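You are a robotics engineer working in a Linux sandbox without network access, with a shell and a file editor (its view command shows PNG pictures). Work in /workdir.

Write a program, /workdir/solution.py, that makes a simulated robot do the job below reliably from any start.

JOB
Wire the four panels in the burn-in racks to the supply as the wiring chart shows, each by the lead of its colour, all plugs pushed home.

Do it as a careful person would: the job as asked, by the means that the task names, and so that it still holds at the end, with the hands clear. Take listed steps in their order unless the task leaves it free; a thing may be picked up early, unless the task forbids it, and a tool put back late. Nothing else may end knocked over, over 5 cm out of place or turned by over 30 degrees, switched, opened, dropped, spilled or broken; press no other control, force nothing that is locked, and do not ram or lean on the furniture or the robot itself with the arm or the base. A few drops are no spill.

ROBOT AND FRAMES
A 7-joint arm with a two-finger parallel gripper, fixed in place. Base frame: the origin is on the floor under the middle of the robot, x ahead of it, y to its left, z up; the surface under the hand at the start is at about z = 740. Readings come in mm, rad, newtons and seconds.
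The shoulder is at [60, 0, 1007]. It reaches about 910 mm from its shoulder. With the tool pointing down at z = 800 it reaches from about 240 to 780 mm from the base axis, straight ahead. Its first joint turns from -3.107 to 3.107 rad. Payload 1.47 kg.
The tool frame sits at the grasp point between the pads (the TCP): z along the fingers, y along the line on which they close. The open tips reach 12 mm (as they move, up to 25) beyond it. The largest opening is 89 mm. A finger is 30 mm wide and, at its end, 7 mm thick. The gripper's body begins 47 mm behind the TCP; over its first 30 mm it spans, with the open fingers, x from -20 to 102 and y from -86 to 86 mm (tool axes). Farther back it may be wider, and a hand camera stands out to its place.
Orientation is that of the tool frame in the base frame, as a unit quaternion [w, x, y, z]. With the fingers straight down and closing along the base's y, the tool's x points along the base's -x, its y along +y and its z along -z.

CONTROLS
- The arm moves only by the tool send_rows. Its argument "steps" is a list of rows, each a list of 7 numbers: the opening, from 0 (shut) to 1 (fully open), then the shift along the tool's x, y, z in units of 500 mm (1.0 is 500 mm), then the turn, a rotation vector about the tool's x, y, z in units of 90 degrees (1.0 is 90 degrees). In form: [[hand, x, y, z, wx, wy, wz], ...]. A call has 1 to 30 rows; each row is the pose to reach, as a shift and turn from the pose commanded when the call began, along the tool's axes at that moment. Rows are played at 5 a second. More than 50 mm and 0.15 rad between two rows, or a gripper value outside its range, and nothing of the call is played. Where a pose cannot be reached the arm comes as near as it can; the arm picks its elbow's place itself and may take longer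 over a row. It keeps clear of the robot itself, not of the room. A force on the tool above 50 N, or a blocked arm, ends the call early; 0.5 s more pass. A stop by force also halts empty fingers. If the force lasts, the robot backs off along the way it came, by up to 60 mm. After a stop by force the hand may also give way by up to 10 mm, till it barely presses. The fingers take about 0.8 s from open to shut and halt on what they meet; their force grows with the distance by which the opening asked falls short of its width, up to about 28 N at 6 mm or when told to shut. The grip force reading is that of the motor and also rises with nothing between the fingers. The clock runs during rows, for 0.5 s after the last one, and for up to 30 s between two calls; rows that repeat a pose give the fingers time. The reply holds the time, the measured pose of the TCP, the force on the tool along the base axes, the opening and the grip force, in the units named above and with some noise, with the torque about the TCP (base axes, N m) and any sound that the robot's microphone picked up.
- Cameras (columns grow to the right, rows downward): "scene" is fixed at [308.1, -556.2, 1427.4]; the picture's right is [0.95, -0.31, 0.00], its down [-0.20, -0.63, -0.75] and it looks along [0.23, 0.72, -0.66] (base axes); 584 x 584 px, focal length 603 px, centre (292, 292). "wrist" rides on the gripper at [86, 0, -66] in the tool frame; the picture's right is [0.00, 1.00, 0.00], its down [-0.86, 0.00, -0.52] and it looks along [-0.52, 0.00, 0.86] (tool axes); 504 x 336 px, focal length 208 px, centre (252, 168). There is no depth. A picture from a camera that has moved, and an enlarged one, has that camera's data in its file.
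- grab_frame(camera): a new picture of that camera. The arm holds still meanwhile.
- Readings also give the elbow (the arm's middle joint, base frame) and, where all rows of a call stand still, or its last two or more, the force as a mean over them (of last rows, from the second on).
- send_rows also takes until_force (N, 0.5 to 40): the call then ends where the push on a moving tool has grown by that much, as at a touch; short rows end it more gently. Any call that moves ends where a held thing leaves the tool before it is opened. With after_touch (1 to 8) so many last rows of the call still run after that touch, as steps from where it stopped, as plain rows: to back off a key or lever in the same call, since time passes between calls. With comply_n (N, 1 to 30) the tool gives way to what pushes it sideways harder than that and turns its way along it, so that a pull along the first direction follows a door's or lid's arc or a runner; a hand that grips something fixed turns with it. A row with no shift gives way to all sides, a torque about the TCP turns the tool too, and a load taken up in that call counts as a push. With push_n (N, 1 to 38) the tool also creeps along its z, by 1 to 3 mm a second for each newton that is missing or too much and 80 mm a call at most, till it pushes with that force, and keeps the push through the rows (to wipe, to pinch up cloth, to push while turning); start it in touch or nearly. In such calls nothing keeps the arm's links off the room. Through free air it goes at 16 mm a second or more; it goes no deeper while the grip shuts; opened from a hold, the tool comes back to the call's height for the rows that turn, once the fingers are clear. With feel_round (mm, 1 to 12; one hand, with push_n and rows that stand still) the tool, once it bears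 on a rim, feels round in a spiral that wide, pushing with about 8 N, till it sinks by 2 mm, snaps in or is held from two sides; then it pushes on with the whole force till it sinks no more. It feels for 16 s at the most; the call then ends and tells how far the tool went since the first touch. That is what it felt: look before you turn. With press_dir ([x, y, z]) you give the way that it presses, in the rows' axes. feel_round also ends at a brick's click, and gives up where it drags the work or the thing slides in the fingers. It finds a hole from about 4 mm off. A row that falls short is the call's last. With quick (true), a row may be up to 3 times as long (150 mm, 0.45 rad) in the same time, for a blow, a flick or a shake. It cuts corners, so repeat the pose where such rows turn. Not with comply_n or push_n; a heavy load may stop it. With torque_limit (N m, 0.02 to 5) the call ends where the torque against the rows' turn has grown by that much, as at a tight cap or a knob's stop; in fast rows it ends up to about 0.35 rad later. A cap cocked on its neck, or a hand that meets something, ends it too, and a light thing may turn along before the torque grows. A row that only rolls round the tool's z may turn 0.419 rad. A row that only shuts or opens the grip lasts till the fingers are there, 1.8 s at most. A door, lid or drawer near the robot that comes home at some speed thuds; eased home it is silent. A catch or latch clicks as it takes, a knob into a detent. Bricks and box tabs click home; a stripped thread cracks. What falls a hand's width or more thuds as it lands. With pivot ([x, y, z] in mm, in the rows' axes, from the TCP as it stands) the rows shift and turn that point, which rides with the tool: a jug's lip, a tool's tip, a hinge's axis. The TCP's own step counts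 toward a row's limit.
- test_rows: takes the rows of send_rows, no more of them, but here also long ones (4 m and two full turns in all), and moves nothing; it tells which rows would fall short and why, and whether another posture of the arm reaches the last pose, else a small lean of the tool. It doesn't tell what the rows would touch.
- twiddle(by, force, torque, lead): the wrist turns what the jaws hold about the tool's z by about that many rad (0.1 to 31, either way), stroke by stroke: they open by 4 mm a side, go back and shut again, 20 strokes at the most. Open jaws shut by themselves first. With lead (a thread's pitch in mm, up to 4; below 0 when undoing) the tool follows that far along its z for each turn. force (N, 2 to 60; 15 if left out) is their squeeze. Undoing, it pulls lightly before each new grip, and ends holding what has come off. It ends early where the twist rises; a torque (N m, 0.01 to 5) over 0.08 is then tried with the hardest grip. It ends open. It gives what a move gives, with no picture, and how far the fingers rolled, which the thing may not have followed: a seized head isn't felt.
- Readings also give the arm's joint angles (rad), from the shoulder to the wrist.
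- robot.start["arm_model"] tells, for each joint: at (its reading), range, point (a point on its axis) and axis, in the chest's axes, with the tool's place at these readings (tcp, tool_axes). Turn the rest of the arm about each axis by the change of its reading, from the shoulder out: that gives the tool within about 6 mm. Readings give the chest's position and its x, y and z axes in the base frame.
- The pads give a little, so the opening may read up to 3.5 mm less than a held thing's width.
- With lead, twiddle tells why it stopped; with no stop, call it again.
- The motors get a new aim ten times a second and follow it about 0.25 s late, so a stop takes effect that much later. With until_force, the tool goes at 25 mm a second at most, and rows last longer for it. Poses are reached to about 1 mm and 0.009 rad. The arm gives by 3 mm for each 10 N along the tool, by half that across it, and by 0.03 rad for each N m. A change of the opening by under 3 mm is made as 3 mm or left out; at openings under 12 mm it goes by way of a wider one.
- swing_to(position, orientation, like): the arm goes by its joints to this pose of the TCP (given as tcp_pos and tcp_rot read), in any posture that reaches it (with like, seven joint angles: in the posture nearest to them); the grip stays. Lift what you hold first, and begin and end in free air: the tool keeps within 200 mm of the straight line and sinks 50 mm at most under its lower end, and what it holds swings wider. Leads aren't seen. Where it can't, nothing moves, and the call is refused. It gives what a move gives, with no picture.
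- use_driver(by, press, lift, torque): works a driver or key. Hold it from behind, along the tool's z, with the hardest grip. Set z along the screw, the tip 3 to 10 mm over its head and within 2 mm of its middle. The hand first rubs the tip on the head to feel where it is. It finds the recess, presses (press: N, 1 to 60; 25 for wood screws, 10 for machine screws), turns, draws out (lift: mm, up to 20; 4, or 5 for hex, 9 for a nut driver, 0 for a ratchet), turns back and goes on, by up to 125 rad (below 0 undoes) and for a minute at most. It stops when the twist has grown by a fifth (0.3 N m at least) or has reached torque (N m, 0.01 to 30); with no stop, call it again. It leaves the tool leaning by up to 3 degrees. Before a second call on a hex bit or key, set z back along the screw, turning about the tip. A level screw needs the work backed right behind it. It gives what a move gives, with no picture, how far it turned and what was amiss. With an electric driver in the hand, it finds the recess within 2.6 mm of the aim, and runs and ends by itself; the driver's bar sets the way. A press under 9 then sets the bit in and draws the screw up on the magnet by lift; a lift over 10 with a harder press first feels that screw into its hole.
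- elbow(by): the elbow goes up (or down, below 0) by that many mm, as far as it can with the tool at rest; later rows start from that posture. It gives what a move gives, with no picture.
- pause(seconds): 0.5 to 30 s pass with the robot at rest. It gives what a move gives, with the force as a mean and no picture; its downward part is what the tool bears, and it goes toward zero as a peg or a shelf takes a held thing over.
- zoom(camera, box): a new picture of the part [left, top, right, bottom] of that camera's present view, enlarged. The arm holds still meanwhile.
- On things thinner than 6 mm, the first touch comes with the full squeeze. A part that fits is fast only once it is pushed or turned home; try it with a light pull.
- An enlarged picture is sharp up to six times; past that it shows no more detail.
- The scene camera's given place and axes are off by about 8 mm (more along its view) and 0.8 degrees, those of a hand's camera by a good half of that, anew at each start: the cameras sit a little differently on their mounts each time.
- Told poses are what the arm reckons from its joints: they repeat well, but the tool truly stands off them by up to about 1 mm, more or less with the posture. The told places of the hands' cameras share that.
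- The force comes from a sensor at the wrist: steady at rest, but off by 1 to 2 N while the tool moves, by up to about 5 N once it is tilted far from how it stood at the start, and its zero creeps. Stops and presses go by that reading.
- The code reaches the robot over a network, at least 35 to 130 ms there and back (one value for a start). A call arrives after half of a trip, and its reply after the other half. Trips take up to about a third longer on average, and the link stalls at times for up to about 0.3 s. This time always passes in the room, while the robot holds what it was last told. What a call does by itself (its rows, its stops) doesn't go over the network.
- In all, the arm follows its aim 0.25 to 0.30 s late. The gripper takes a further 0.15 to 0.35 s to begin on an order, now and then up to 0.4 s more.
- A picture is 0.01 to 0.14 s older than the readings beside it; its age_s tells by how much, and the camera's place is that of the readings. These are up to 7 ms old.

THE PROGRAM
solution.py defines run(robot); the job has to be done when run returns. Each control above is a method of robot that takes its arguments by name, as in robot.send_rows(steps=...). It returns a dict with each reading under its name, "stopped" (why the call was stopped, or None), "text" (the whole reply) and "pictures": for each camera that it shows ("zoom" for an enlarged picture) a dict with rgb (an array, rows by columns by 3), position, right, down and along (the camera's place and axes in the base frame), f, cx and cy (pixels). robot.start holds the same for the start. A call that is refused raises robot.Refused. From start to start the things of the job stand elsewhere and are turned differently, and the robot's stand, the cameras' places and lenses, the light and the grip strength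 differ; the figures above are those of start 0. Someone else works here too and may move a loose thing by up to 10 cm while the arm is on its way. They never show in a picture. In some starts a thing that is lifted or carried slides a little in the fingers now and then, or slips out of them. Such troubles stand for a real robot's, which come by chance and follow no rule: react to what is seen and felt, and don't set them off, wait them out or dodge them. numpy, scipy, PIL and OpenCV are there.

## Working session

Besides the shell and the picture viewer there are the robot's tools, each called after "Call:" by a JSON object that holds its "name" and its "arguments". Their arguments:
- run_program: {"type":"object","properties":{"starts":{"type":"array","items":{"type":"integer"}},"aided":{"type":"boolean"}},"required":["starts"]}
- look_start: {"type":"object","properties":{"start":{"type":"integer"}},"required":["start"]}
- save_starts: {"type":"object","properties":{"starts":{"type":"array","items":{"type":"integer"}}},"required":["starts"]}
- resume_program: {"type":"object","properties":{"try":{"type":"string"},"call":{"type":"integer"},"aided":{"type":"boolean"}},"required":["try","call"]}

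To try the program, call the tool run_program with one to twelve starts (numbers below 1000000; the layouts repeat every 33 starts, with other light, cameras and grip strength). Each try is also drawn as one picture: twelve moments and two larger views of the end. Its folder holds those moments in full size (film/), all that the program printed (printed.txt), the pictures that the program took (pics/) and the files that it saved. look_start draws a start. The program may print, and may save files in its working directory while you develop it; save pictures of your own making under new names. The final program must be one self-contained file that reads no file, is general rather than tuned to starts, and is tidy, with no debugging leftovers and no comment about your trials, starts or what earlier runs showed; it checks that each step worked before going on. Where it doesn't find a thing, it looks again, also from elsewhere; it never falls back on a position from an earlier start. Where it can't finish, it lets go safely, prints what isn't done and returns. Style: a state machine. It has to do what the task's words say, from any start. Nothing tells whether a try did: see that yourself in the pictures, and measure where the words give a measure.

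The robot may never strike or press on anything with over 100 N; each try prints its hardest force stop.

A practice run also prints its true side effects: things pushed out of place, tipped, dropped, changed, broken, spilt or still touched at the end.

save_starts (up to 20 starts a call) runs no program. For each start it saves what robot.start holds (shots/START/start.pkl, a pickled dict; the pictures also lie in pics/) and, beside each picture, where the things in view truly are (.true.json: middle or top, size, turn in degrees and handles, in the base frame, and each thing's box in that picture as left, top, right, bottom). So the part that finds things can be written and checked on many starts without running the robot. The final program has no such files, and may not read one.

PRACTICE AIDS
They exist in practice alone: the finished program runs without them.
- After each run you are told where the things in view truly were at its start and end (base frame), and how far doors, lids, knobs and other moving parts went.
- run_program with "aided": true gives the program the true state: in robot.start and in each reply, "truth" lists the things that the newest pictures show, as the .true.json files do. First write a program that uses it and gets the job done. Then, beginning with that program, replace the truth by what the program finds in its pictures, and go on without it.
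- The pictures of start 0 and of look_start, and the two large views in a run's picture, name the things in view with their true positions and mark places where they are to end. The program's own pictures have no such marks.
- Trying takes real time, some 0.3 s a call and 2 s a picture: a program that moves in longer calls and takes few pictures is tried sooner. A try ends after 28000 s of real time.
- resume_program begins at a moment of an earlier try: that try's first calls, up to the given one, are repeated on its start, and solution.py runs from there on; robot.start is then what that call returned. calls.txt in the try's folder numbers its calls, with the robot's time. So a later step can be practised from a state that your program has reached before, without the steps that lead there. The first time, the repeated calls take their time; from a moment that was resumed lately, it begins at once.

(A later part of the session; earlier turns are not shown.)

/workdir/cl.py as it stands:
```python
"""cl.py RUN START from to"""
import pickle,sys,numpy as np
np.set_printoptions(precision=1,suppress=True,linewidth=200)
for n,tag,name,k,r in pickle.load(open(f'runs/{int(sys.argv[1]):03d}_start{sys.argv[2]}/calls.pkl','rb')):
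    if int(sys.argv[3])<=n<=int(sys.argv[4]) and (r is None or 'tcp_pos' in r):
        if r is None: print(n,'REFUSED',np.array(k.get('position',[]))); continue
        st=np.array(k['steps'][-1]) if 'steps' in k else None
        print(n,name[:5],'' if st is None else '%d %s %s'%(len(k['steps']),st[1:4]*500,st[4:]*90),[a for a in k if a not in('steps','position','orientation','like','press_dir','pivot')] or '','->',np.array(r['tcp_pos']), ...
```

View /workdir/runs/050_start166/film.png

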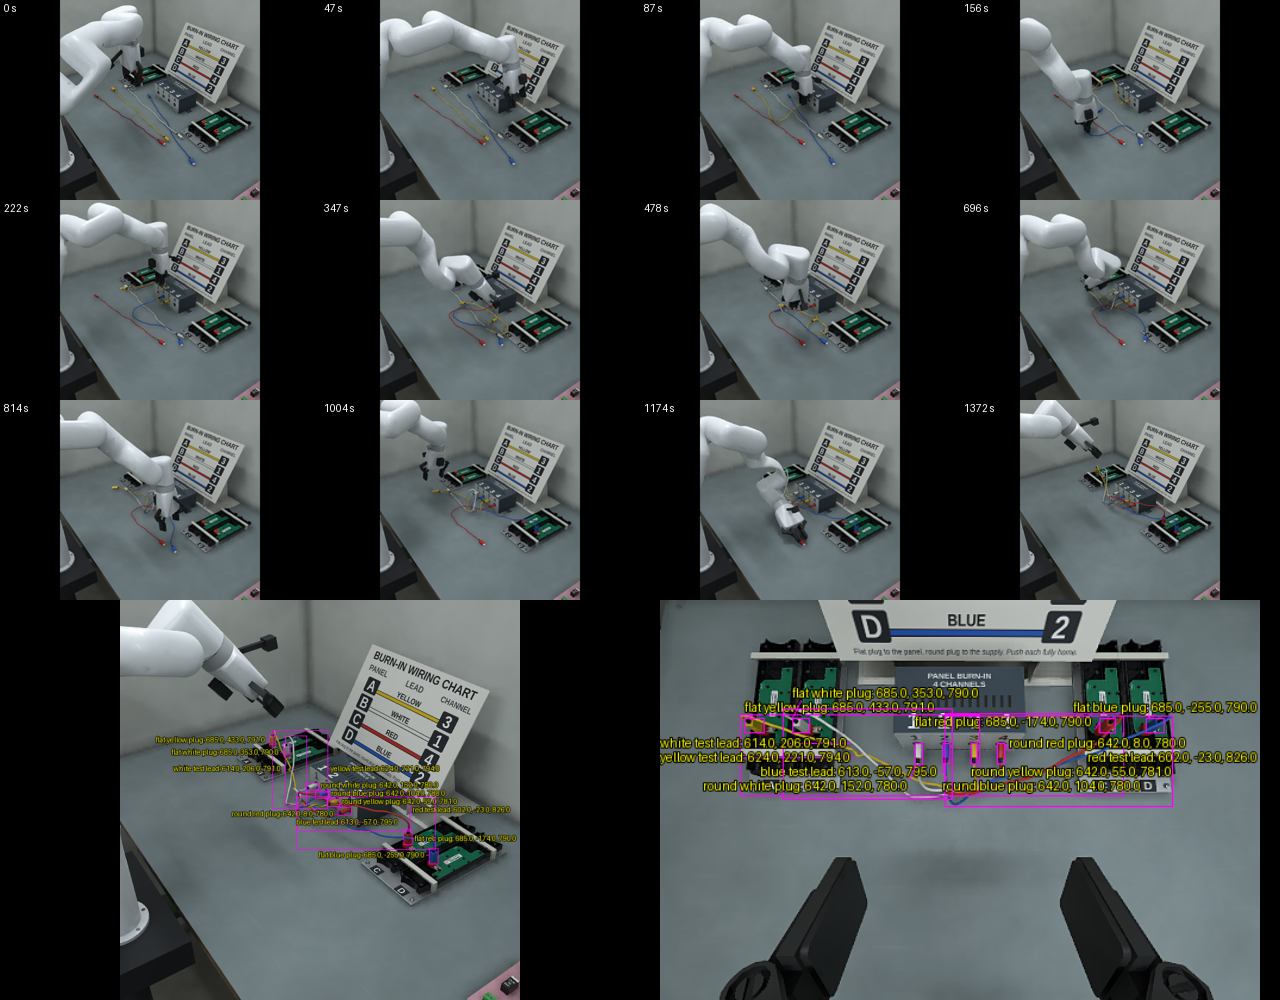

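```bash
cd /workdir && ls && wc -l src/* && python3 cl.py 050 166 138 156; echo ------; python3 cl.py 050 57 358 378
```

```text
ba0.py
charts.pkl
cl.py
corpus.py
dbg.py
dev.py
e1.py
e2.py
e3.py
e4.py
e5.py
ed.py
exp_ins.py
exp_look.py
exp_look2.py
exp_probe.py
exp_ret.py
geo0.py
held.pkl
held.py
heldR.pkl
hook_deep.py
hook_half.py
hook_reseat.py
insp.pkl
kin.py
lib.py
mk.sh
o1.txt
o2.txt
old
ov.py
pics
probe1.py
pv.py
r1.pkl
r2.pkl
raw.py
rp.py
runs
shots
show.py
sim.py
sm.py
solution.py
src
start0
survey.pkl
t1.py
t10.py
t11.py
t12.py
t13.py
t14.py
t15.py
t16.py
t17.py
t18.py
t19.py
t2.py
t20.py
t21.py
t22.py
t23.py
t24.py
t25.py
t3.py
t30.py
t31.py
t32.py
t33.py
t4.py
t40.py
t41.py
t42.py
t43.py
t44.py
t5.py
t50.py
t51.py
t52.py
t53.py
t54.py
t55.py
t6.py
t60.py
t61.py
t62.py
t63.py
t64.py
t65.py
t66.py
t67.py
t68.py
t69.py
t7.py
t70.py
t8.py
t9.py
tools.py
v
   94 src/a_head.py
   89 src/b_view.py
  158 src/c_fix.py
  265 src/d_plug.py
  163 src/e_model.py
  257 src/f_arm.py
  222 src/g_plan.py
  481 src/h_job.py
 1729 total
138 send_ 1 [2.  0.  0.2] [0. 0. 0.]  -> [624.1 102.8 800. ] [ 0.1  0.8 -0.3] 11.7  
139 send_ 1 [2.  0.3 0.1] [0. 0. 0.]  -> [625.  103.2 800.1] [-2.9  1.2  1. ] 11.7  
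140 send_ 1 [2.  0.6 0.2] [0. 0. 0.]  -> [626.2 103.2 799.9] [-4.2  1.3  1.9] 11.7  
141 send_ 1 [ 3.5 -0.6 -0.4] [0. 0. 0.]  -> [628.5 103.4 800.2] [-8.1  0.7  3.4] 11.7  
142 send_ 1 [ 3.5 -0.3 -0.9] [0. 0. 0.]  -> [629.8 103.4 800.1] [-12.4  -0.3   4.6] 11.7  
143 send_ 1 [ 3.5  0.  -1.4] [0. 0. 0.]  -> [634.3 103.3 800.1] [-9.4  0.3  1.3] 11.7 snap 
144 send_ 1 [ 3.5 -0.2 -0.2] [0. 0. 0.]  -> [634.4 103.3 800.2] [-17.5  -0.9   5.3] 11.7  
145 send_ 1 [-7.5 -0.9  2.1] [0. 0. 0.]  -> [634.1 103.3 799.8] [-2.3  0.6  0.4] 11.7  
146 send_ 3 [0. 0. 0.] [0. 0. 0.]  -> [634.5 103.1 800.6] [-0.1 -0.7  0.2] 23.7  
147 send_ 18 [ -0.  -0. -90.] [0. 0. 0.] ['until_force'] -> [634.1 103.6 890.2] [ 0.  -0.3  0. ] 23.7  
148 swing   -> [590.4 -25.2 856.8] [ 0.   0.2 -0.3] 23.1  
149 swing   -> [ 549.3 -130.7  835.8] [-0.1 -0.6 -0.3] 23.7 pop 
150 send_ 3 [0. 0. 0.] [0. 0. 0.]  -> [ 549.7 -130.3  835.5] [ 0.1 -0.7 -0.4] 88.4  
152 swing   -> [ 638.  -114.6  835.2] [-0.1 -0.7 -0.6] 88.4  
155 send_ 3 [0. 0. 0.] [0. 0. 0.]  -> [ 638.2 -114.7  835.3] [-0.1 -0.7 -0.4] 24.4  
156 swing   -> [ 552.8 -164.5  808.9] [ 0.3 -0.8  0.4] 24.4  
------
358 swing   -> [511.1 -63.5 860.2] [-0.1 -0.5  0.5] 27.2  
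359 swing   -> [511.2 -63.2 806.2] [ 0.2  0.  -0.1] 27.2  
360 send_ 2 [-21.3   0.   14.9] [0. 0. 0.] ['until_force'] -> [511.  -62.9 781.2] [-0.2 -0.1  0.2] 27.2  
362 send_ 3 [-6.6  0.   4.6] [0. 0. 0.] ['until_force'] -> [510.9 -63.  772.3] [ 0.  -0.1 -0.1] 27.2  
363 send_ 2 [-4.9  0.   3.4] [0. 0. 0.]  -> [511.3 -63.  766.6] [-0.2 -0.5  0. ] 27.2  
364 send_ 3 [0. 0. 0.] [0. 0. 0.]  -> [511.3 -63.  766.7] [-0.3 -0.4  0.1] 15.2  
365 send_ 4 [ 32.8   0.  -22.9] [0. 0. 0.] ['until_force'] -> [510.8 -62.7 806.6] [ 0.  -0.5 -0.3] 15.2  
367 swing   -> [510.8 -63.2 897. ] [-0.1 -0.1  0.2] 15.2  
368 swing   -> [545.8 -84.3 897.4] [0.  0.2 0.3] 14.8  
369 swing   -> [ 585.9 -102.5  897.1] [-0.2  0.4  0.2] 15.2  
370 swing   -> [ 632.3 -116.2  896.4] [-0.4  0.5 -0.4] 15.2  
371 swing   -> [ 685.9 -129.5  896.7] [-0.3  1.7 -0.3] 15.2  
373 send_ 21 [  0.   0. 100.] [0. 0. 0.] ['until_force'] -> [ 685.2 -187.6  815.4] [-0.3  0.1  0.3] 15.2 pop 
375 send_ 1 [ 1.2 -0.1  1.6] [0. 0. 0.]  -> [ 685.  -187.3  813.4] [-0.2  0.2  0.3] 15.2  
376 send_ 1 [1.1 0.  1.7] [0. 0. 0.]  -> [ 685.  -187.2  811.1] [-0.3  0.3  0.1] 15.2  
377 send_ 1 [1.  0.  1.7] [0. 0. 0.]  -> [ 684.6 -188.1  808.9] [-0.6  0.3  0.3] 15.2  
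378 send_ 1 [1.5 0.3 1.4] [0. 0. 0.]  -> [ 684.9 -187.3  806.6] [ 0.  -0.1  0. ] 15.2  
```

```bash
cd /workdir && cat src/h_job*
```

```text
# ---------------------------------------------------------------- the job

MOST_SURVEYS, MOST_FAILURES, MOST_INSPECTIONS = 6, 24, 8
LOOK_DOWN = 31
FIRST_PUSH = {"round": 16, "flat": 25}
SIGHT_TOLERANCE = {"round": 1.5, "flat": 3.3}


class Wiring:
    """A state machine: each state is a method that returns the next one."""

    def __init__(self, robot):
        self.robot, self.arm = robot, Arm(robot)
        self.supply, self.tasks, self.task = None, [], None
        self.held = None
        self.surveys = self.inspections = self.troubles_holding = 0

    def run(self):
        state = self.survey
        while state:
            try:
                state = state()
            except (Trouble, self.robot.Refused) as trouble:
                print(f"{state.__name__}: {trouble}")
                state = self.recover

    # -- learning the station

    def survey(self):
        """Find the racks and the supply, read their labels and the chart, and list the tasks."""
        arm, nudge = self.arm, self.surveys
        self.surveys += 1
        racks = self.sight_racks(nudge)
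        supply = (racks[0] + racks[1]) / 2 + [-31, -9, 10]
        self.furnish([Pose(rack + 5 * UP, np.eye(3)) for rack in racks], Pose(supply, np.eye(3)))
        chart = read_chart(arm.look(supply + [215, 0, 80], 420 + 20 * nudge, 0, 68 + 12 * (nudge % 2), 1.5))
        sightings, lean = [], 6 * (nudge % 3)
        left, right, holes = ([0, 1], racks[0]), ([2, 3], racks[1]), ([4, 5, 6, 7], supply)
        for (numbers, place), far, yaw, tilt in (
                (holes, 230, 0, 48 + lean), (left, 250, 70, 45 - lean), (left, 240, -115, lean - 20),
                (holes, 240, -140, -12), (right, 250, -75, 45 - lean), (right, 240, 110, lean - 15),
                (holes, 240, 140, -12)):
            view = arm.look(place, far + 10 * nudge, yaw, tilt, 2, short=90 if yaw == 0 else 8 * nudge)
            uv = find_holes(view) if place is supply else find_slots(view, place)
            if uv is not None:
                sightings.append((view, numbers, uv))
        if chart is None or any(sum(numbers[0] == first for _, numbers, _ in sightings) < 2 for first in (0, 2, 4)):
            raise Trouble("the chart or some sockets could not be made out")
        places, miss = triangulate(arm.mount, sightings, np.repeat([SLOT_HEIGHT, HOLE_HEIGHT], 4))
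        if miss > 0.7:
            raise Trouble("the pictures of the sockets disagree")
        self.list_tasks(chart, places, [view for view, _, _ in sightings])
        return self.choose

    def sight_racks(self, nudge):
        """Rough places of the two racks, the left one first, looked for from several places over the bench."""
        for side in (130, -130, 330, -330):
            bench = np.array([560.0, side + 40 * (0, 1, -1)[nudge % 3], TABLE])
            self.arm.go_to_one_of([camera_on(bench, 460 + 15 * nudge, 0, 38)])
            racks = sorted(find_racks(self.arm.picture()), key=lambda rack: -rack[1])
            if len(racks) == 2:
                return racks
        raise Trouble("the two racks are not in sight")

    def furnish(self, racks, supply):
        self.arm.room = Room()
        for rack in racks:
            self.arm.room.add_rack(rack)
        self.arm.room.add_supply(supply.shifted((TABLE - supply.at[2]) * UP))
        self.supply = supply

    def list_tasks(self, chart, places, views):
        groups = [places[:2], places[2:4], places[4:]]
        *racks, supply = [Pose(group.mean(axis=0), turn(UP, yaw_of(group[0] - group[-1]) - 90)) for group in groups]
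        self.furnish(racks, supply)
        slots = [Pose(places[k], racks[k // 2].axes @ turn([0, 1, 0], 90) @ turn([1, 0, 0], 90)) for k in range(4)]
        holes = [Pose(place, supply.axes) for place in places[4:]]
        panels = assign([np.max([label_scores(view, place + rack.axes @ [-98, -15, -32], -18 * rack.axes[:, 1],
                                              14 * rack.axes[:, 0], "ABCD") for view in views], axis=0)
                         for place, rack in zip(places, np.repeat(racks, 2))], "ABCD")
        channels = assign([np.max([label_scores(view, hole.at + 28 * UP, -16 * hole.axes[:, 1], 14 * UP, "1234", True)
                                   for view in views], axis=0) for hole in holes], "1234")
        if not panels or not channels:
            raise Trouble("the labels could not be read")
        print("chart:", ", ".join(" ".join(row) for row in chart))
        rounds, flats = [], {}
        for panel, colour, channel in chart:
            near = Task(f"{colour} lead to channel {channel}", colour, "round", holes[channels.index(channel)])
            far = Task(f"{colour} lead to panel {panel}", colour, "flat", slots[panels.index(panel)], other_end=near)
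            near.other_end = flats[panels.index(panel)] = far
            rounds.append(near)
        flats[1].after, flats[2].after = flats[0], flats[3]
        rounds.sort(key=lambda task: -np.linalg.norm(task.socket.at - task.other_end.socket.at))
        self.tasks = rounds + [flats[k] for k in (0, 1, 3, 2)]

    # -- finding a plug

    def choose(self):
        """The supply's ends first; in each rack the outer panel first, as the hand leans over the inner one."""
        waiting = [task for task in self.tasks if not task.done and task.failures < MOST_FAILURES]
        if not waiting or self.arm.heard("pop"):
            return self.inspect if self.inspections < MOST_INSPECTIONS else self.withdraw
        waiting = [task for task in waiting if task.kind == waiting[0].kind and task.after not in waiting]
        self.task = task = min(waiting, key=lambda task: task.put_off)
        return self.regrasp if task.at_socket else self.locate if task.seen else self.search

    def overviews(self):
        """Pictures of the bench from above, beginning where the plug was last known to be."""
        arm, middle, known = self.arm, self.supply.at[1], self.task.last_place
        spots = [(500, middle + side) for side in (0, 230, -230)]
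        spots += [(x, middle + side) for x, sides in ((620, (-160, 160)), (480, (-420, 420))) for side in sides]
        if known is not None:
            spots.insert(0, (np.clip(known[0], 470, 560), known[1]))
        for x, y in spots:
            spot = np.array([x, y + 12 * (self.task.failures % 3), TABLE])
            if self.task.within_reach(spot, 200):
                arm.go_to_one_of(camera_on(spot - [90, 0, 0], far, 0, tilt)
                                 for far in (400, 350) for tilt in (25, 10, 40, -5))
                yield arm.picture(spot, 1.6)

    def search(self):
        """Look over the bench, noting every plug that is still to be wired; failing that, note where the lead ends."""
        task, sightings = self.task, []
        for view in self.overviews():
            for colour in COLOURS:
                self.note_plugs(view, [end for end in self.tasks if end.colour == colour and not end.done])
            if task.seen:
                return self.locate
            sightings.append(PlugFinder(view, task.colour).patches(self.arm.room, LEAD_THICKNESS / 2, 0.8, 3.5))
        lead = np.array([place for place in agreed(sightings) if task.within_reach(place)])
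        if len(lead) and (task.last_place is None or np.linalg.norm(lead - task.last_place, axis=1).min() > 150):
            start = lead.mean(axis=0) if task.other_end.last_place is None else task.other_end.last_place
            task.last_place = lead[along_lead(start, lead, lead).argmax()]
        if task.last_place is None:
            raise Trouble(f"the {task.colour} lead is not in sight")
        return self.tow

    def note_plugs(self, view, ends):
        if all(task.seen for task in ends):
            return
        for pose in PlugFinder(view, ends[0].colour).plugs(self.arm.room):
            known = [task.seen.at for task in ends if task.seen] + [at for task in ends for at in task.false_places]
            if ends[0].within_reach(pose.at) and all(np.linalg.norm(place - pose.at) > 15 for place in known):
                close = PlugFinder(self.arm.picture(pose.at, 5), ends[0].colour)
                plug = identify([close], pose, [task.kind for task in ends])
                for task in ends:
                    if plug.sure and task.kind == plug.shape.kind and not task.seen:
                        task.seen = plug.pose

    def locate(self):
        """Measure the plug from straight above and from the side, and plan the grip."""
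        arm, task = self.arm, self.task
        rough, task.seen = task.seen, None
        yaw = yaw_of(rough.axes[:, 0])
        arm.go_to_one_of(camera_on(rough.at, far, yaw + more, LOOK_DOWN + lean)
                         for lean in (0, 20) for more in (0, 90, -90, 180) for far in (190, 230))
        above = PlugFinder(arm.picture(rough.at, 2.5), task.colour)
        found = min(above.plugs(arm.room), key=lambda pose: np.linalg.norm(pose.at - rough.at), default=rough)
        arm.go_to_one_of(arm.aim.shifted(side * found.axes[:, 1] + rise * UP)
                         for rise in (0, 40) for side in (90, -90, 60, -60))
        finders = [above, PlugFinder(arm.picture(found.at, 4), task.colour)]
        plug = identify(finders, found, [end.kind for end in (task, task.other_end) if not end.done])
        if not plug.sure:
            task.false_places, task.last_place = (*task.false_places, rough.at), rough.at
            return self.search
        if plug.shape.kind != task.kind:
            task.other_end.seen = plug.pose
            raise Trouble("the plug there is the lead's other end")
        task.plug, task.seen, task.last_place = plug, plug.pose, plug.pose.at
        task.bench = PlugFinder(arm.picture(), task.colour)
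        task.plan, grip = plan_grasp(arm, task)
        if grip is None or covered(finders, plug) or task.failures % 3 == 2:
            return self.tow
        task.grasp = raised(grip, 3.6) if crowded(above, plug) else grip
        return self.grasp

    def tow(self):
        """Pinch the lead near a plug that the hand cannot get at, and draw the plug out onto the open bench."""
        arm, task = self.arm, self.task
        plug, task.last_place, task.seen, task.false_places = task.last_place, None, None, ()
        inward = np.sign(self.supply.at[1] - plug[1])
        spot = np.array([np.clip(plug[0] - 40, 440, self.supply.at[0] - 70), plug[1], TABLE])
        spot[1] += inward * (60 + 50 * min(len(task.bad_pinches), 2))
        views = []
        for shift in ([0, 0, 0], [-100, 0, 0], [0, 100 * inward, 0]):
            arm.go_to_one_of(camera_on(spot + shift - [back, 0, 0], far, 0, tilt)
                             for back in (0, 40) for far in (320, 370) for tilt in (LOOK_DOWN, 45, 15))
            views.append(arm.picture(spot, 1.4))
        grip = plan_pinch(arm, views, task, plug)
        task.bad_pinches = (plug if grip is None else grip.at, *task.bad_pinches[:3])
        if grip is None:
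            raise Trouble("no free piece of the lead is in sight")
        path, place = plan_tow(arm, task, grip, plug, PlugFinder(views[1], task.colour).cluttered)
        arm.grip(PINCH_OPENING)
        arm.travel(grip.shifted(45 * UP))
        arm.descend(grip)
        arm.grip(0)
        if arm.width < 0.8:
            raise Trouble("the fingers missed the lead")
        if any(arm.touch(pose, 4, 15) for pose in path[1:-1]):
            raise Trouble("the lead does not come freely")
        arm.touch(path[-1], 4, 15)
        task.failures, task.last_place, task.bad_pinches = task.failures + 1, place, ()
        arm.grip(24)
        arm.slip_out(way_out(arm, arm.aim, arm.opening, 70))
        return self.search

    # -- wiring it

    def grasp(self):
        """Take the plug off the bench; where another lead comes with it, grip higher or tow the plug away first."""
        arm, task = self.arm, self.task
        shape, pose = task.plug.shape, task.plug.pose
        arm.grip(shape.opening)
        arm.travel(task.grasp.shifted(40 * UP))
        if arm.touch(task.grasp.shifted(14 * UP), 6, 13):
            raise Trouble("something is under the hand")
        again = fit_plug([PlugFinder(arm.picture(pose.at, 3), task.colour)], shape, pose, [2, 2, 0, 0, 0, 4])
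        if again.contrast < 0.24 or np.linalg.norm(again.pose.at - pose.at) > 2.5:
            raise Trouble("the plug has moved")
        task.bad_grips = (task.grasp.at, *task.bad_grips[:3])
        arm.descend(task.grasp)
        arm.grip(0)
        for gap in (3.6, 4.8):
            if arm.width > shape.width + 0.9:
                arm.grip(shape.opening)
                arm.play([raised(arm.aim, gap)])
                arm.grip(0)
        if not 10.5 < arm.width < 20.5:
            raise Trouble(f"the fingers closed to {arm.width} mm")
        self.held, self.troubles_holding = between_pads(arm.pose.inverse() @ pose), 0
        snagged = arm.touch(arm.aim.shifted(40 * UP), 8, 10) and arm.width > 10
        finder = self.look_at_held()
        if snagged or trapped(finder, shape, arm.pose @ self.held):
            arm.set_down()
            self.held = None
            arm.grip(shape.opening)
            arm.slip_out(way_out(arm, arm.aim, arm.opening, 70))
            return self.tow
        task.bad_grips = ()
        if task.plan is None or not -0.7 < arm.width - shape.width < 0.9:
            task.failures += 1
            return self.lay_down
        self.check_held(finder)
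        return self.carry

    def regrasp(self):
        """Take hold of a plug that stands out of its socket, and push it home, or draw it back to insert it anew."""
        arm, task = self.arm, self.task
        task.regrasps += 1
        shapes = [ROUND] if task.kind == "round" else [FLAT, FLAT_ON_EDGE]
        plans = [plan for shape in shapes for plan in insertions(arm, task, shape)[:1]]
        out = self.sticks_out(task)
        if not plans or np.isinf(out) or task.regrasps % 5 == 0:
            task.at_socket = False
            return self.search
        task.plan = plan = plans[task.regrasps // 3 % len(plans)]
        task.plug = replace(task.plug, shape=plan.shape, pose=resting(task.plug.pose, plan.shape))
        task.grasp, way = task.plug.pose @ plan.grip, plan.seat.axes[:, 0]
        path = way_in(arm, plan.seat.shifted(-out * way) @ plan.grip, plan.shape.opening)
        arm.grip(plan.shape.opening)
        arm.travel(path[0])
        arm.come_in(path)
        arm.grip(0)
        if abs(arm.width - plan.shape.width) > 1.5:
            raise Trouble(f"the fingers closed to {arm.width} mm")
        self.held, self.troubles_holding = plan.grip.inverse(), 0
        if task.snapped and task.regrasps < 3 and out < 4.5:
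            arm.press(plan.seat @ plan.grip, way, 22)
            return self.release
        arm.draw_out(-way, 4 - out)
        arm.heard("pop")
        return self.insert

    def lay_down(self):
        """Put the held plug back on the bench, on a spot where it can be taken well."""
        arm, task = self.arm, self.task
        spot, path = plan_lay_down(arm, task)
        arm.travel(path[0], self.load())
        for pose in path[1:]:
            arm.move(pose, 15)
        arm.touch(path[-1].shifted(-13.5 * UP))
        arm.grip(30)
        self.held, task.seen, task.last_place = None, spot, spot.at
        arm.move(arm.aim.shifted(45 * UP))
        return self.choose

    def load(self):
        shape = self.task.plug.shape
        return self.held.point(np.concatenate([shape.tip, shape.body]))

    def look_at_held(self):
        return PlugFinder(self.arm.picture(self.arm.pose.point(self.held.at), 4), self.task.colour)

    def check_held(self, finder):
        """See that the plug sits between the fingers as it was taken; tells how far it is to the side."""
        arm, shape = self.arm, self.task.plug.shape
        expected = arm.pose @ self.held
        plug, slid = (fit_plug([finder], shape, expected, [far, 0.5, far, 0, 2 * far, 1]) for far in (0.7, 3))
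        if slid.contrast > plug.contrast + 0.1:
            plug = slid
        if plug.contrast < 0.23 or abs(arm.width - shape.width) > 1.5:
            raise Trouble("the plug is not seen in the fingers")
        if np.linalg.norm(np.cross(plug.pose.at - expected.at, unit(expected.at - finder.view.eye.at))) > 3.8:
            raise Trouble("the plug has slid in the fingers")
        return expected.local(plug.pose.at)[1]

    def tool_for(self, plug_pose):
        return plug_pose @ self.held.inverse()

    def carry(self):
        """Bring the plug before its socket, and line it up by sight."""
        arm, shape, seat = self.arm, self.task.plan.shape, self.task.plan.seat
        path = way_in(arm, self.tool_for(seat.shifted(-(shape.tip_length + 8) * seat.axes[:, 0])), shape.width)
        arm.travel(path[0], self.load())
        aside = self.check_held(self.look_at_held())
        arm.come_in(path)
        if shape.kind == "flat":
            aside -= block_offset(arm.picture(seat.at, 4), seat.shifted((HALF_LENGTH + 2.5) * seat.axes[:, 0]))
        self.held = self.held.shifted(0.7 * np.clip(aside, -2.5, 2.5) * self.held.axes[:, 1])
        return self.insert

    def short_of_home(self):
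        """How far the tool still has to go, with the plug in the fingers as it was taken."""
        return -self.task.plan.seat.local(self.arm.pose.point(self.held.at))[0]

    def insert(self):
        """Push the plug home till it snaps; where it misses its socket, feel for that first."""
        arm, shape, seat = self.arm, self.task.plan.shape, self.task.plan.seat
        home, way = self.tool_for(seat), seat.axes[:, 0]
        arm.heard("snap")
        if arm.press(home, way, FIRST_PUSH[shape.kind]):
            return self.release
        if self.short_of_home() > 2:
            tip = self.held.point([HALF_LENGTH + shape.tip_length, 0, 0])
            arm.play([arm.aim] * 3, push_n=12, feel_round=4, pivot=tip.tolist(),
                     press_dir=(arm.aim.axes.T @ way).tolist())
            found = arm.pose.shifted(self.short_of_home() * way)
            arm.relax()
            if (np.linalg.norm(found.at - home.at) < 4.5 and arm.press(found, way, 26)) or arm.heard("snap"):
                return self.release
        if shape.kind == "flat" and np.linalg.norm(arm.pose.at - home.at) < 4:
            return self.push_on
        raise Trouble("the plug did not snap in")

    def push_on(self):
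        """Where the fingers meet the socket with the plug nearly home, grip it farther back and push again."""
        arm, shape, seat = self.arm, self.task.plan.shape, self.task.plan.seat
        plug, way = plug_at(self.look_at_held(), shape, seat), seat.axes[:, 0]
        out = -seat.local(plug.pose.at)[0]
        if plug.contrast > 0.3 and out < 3.3:
            arm.grip(shape.width + 5)
            arm.move(arm.aim.shifted(-max(out - self.short_of_home(), 2.5) * way))
            arm.grip(0)
            if arm.press(arm.pose.shifted(3 * way), way, 22):
                return self.release
        raise Trouble("the plug did not snap in")

    def release(self):
        arm, task = self.arm, self.task
        arm.grip(task.plan.shape.opening)
        self.held = None
        task.done = task.snapped = True
        task.at_socket, task.seen, task.last_place = False, None, task.socket.at
        for other in self.tasks:
            other.put_off = False
        arm.aim = arm.pose
        path = way_out(arm, arm.aim, arm.opening, 90 if task.kind == "round" else 130)
        hole = task.other_end.socket if task.kind == "flat" else task.socket
        arm.room.add_plug(task, task.socket, hole.point([-80, 0, 0]))
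        arm.slip_out(path)
        return self.choose

    # -- checking, and ending

    def inspect(self):
        """Check by sight that every wired plug is still home."""
        self.inspections += 1
        for task in (task for task in self.tasks if task.done):
            out = self.sticks_out(task)
            if out > SIGHT_TOLERANCE[task.kind] + 0.5 * min(task.regrasps, 3):
                print(f"inspect: the {task.name} is not home")
                task.done, task.at_socket = False, np.isfinite(out)
                del self.arm.room.plugs[task]
        waiting = any(not task.done and task.failures < MOST_FAILURES for task in self.tasks)
        return self.choose if waiting else self.withdraw

    def sticks_out(self, task):
        """How far the plug stands out of its socket, as a leaning one does; endless if it is not seen there.

        A plug that does not look home is measured from further sides.
        """
        seat, measures = task.seats(task.shape)[0], []
        for turned in (0, 35, -35):
            if task.kind == "round":
                view = self.arm.look(seat.at, 210, turned, 38, 4)
            else:
                view = self.arm.look(seat.at, 190, yaw_of(seat.at) + turned, 60, 4, short=70)
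            finder = PlugFinder(view, task.colour)
            plug = plug_at(finder, task.shape, seat)
            if plug.contrast > (0.27 if finder.shows(plug.pose) else 0.43):
                leans = plug.pose.axes[:, 0] @ seat.axes[:, 0] < np.cos(np.radians(7))
                measures.append(max(-seat.local(plug.pose.at)[0], 5 if leans else 0))
                if np.median(measures) < SIGHT_TOLERANCE[task.kind]:
                    break
        return np.median(measures) if measures else np.inf

    def recover(self):
        """Free the hand, and go on with what can be done."""
        arm, task = self.arm, self.task
        if task is None:
            return self.survey if self.surveys < MOST_SURVEYS else self.finish
        task.failures += 1
        task.put_off = True
        if task.failures > 2 * MOST_FAILURES:
            return self.finish
        if self.held is not None:
            place = arm.pose.point(self.held.at)
            task.seen, task.last_place = None, place * [1, 1, 0] + TABLE * UP
            task.at_socket, task.snapped = np.linalg.norm(place - task.socket.at) < 35, False
            self.troubles_holding += 1
            if arm.width > 10 and (not task.at_socket or arm.draw_out(-task.socket.axes[:, 0], 30)):
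                task.at_socket = False
                if self.troubles_holding < 3:
                    return self.lay_down
                arm.set_down()
        self.held = None
        if arm.opening < FULL_OPENING:
            arm.grip(max(arm.opening, 28))
            arm.back_off()
        return self.choose

    def withdraw(self):
        """Take the hand well clear of the leads; should a plug be heard to come out meanwhile, go back to it."""
        self.arm.go_to_one_of([camera_on(np.array([self.supply.at[0] - 100, self.supply.at[1], TABLE]), 460, 0, 38)])
        return self.inspect if self.arm.heard("pop") and self.inspections < MOST_INSPECTIONS else self.finish

    def finish(self):
        """End with the fingers open, and tell what is not done."""
        if self.arm.opening < 28:
            with contextlib.suppress(self.robot.Refused):
                self.arm.grip(28)
        for name in [task.name for task in self.tasks if not task.done] if self.tasks else ["any of the wiring"]:
            print("not done:", name)
        return None


def between_pads(pose):
    """A plug's pose in the tool's frame, once the pads have lined it up."""
    forward = unit(pose.axes[:, 0] * [1, 0, 1])
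    across = np.array([0, np.sign(pose.axes[1, 1]), 0])
    return Pose(pose.at * [1, 0, 1], frame(forward, np.cross(forward, across)))


def plug_at(finder, shape, seat):
    """The best fit for a plug that is in its socket, or part of the way in."""
    shape = replace(shape, tip=shape.body)
    return max((fit_plug([finder], shape, seat.shifted(-out * seat.axes[:, 0]), [2, 0.4, 0.4, 3, 1.5, 1.5])
                for out in (0, 4, 8)), key=lambda plug: plug.contrast)


def crowded(finder, plug):
    """Whether another lead lies so close beside the plug that the fingers would take it too."""
    near = plug.shape.width / 2 + np.arange(1.5, 7)
    return finder.cluttered(level(plug.pose).point(grid(np.arange(-24, 12), np.r_[near, -near], [-3]))).sum() > 8


def covered(finders, plug):
    """Whether another lead lies across the plug."""
    top = plug.pose.point(grid(np.arange(-20, 12), [-2, 0, 2], [plug.shape.half_height + 1]))
    return all(finder.cluttered(top).sum() > 5 for finder in finders)


def trapped(finder, shape, pose):
    """Whether another lead lies on the held plug, between the fingers."""
    top = grid(np.arange(-11, 11), np.linspace(-1, 1, 9) * (shape.width / 2 - 1.5), [shape.half_height])
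    return finder.cluttered(pose.point(top)).sum() > 7


def run(robot):
    Wiring(robot).run()
```

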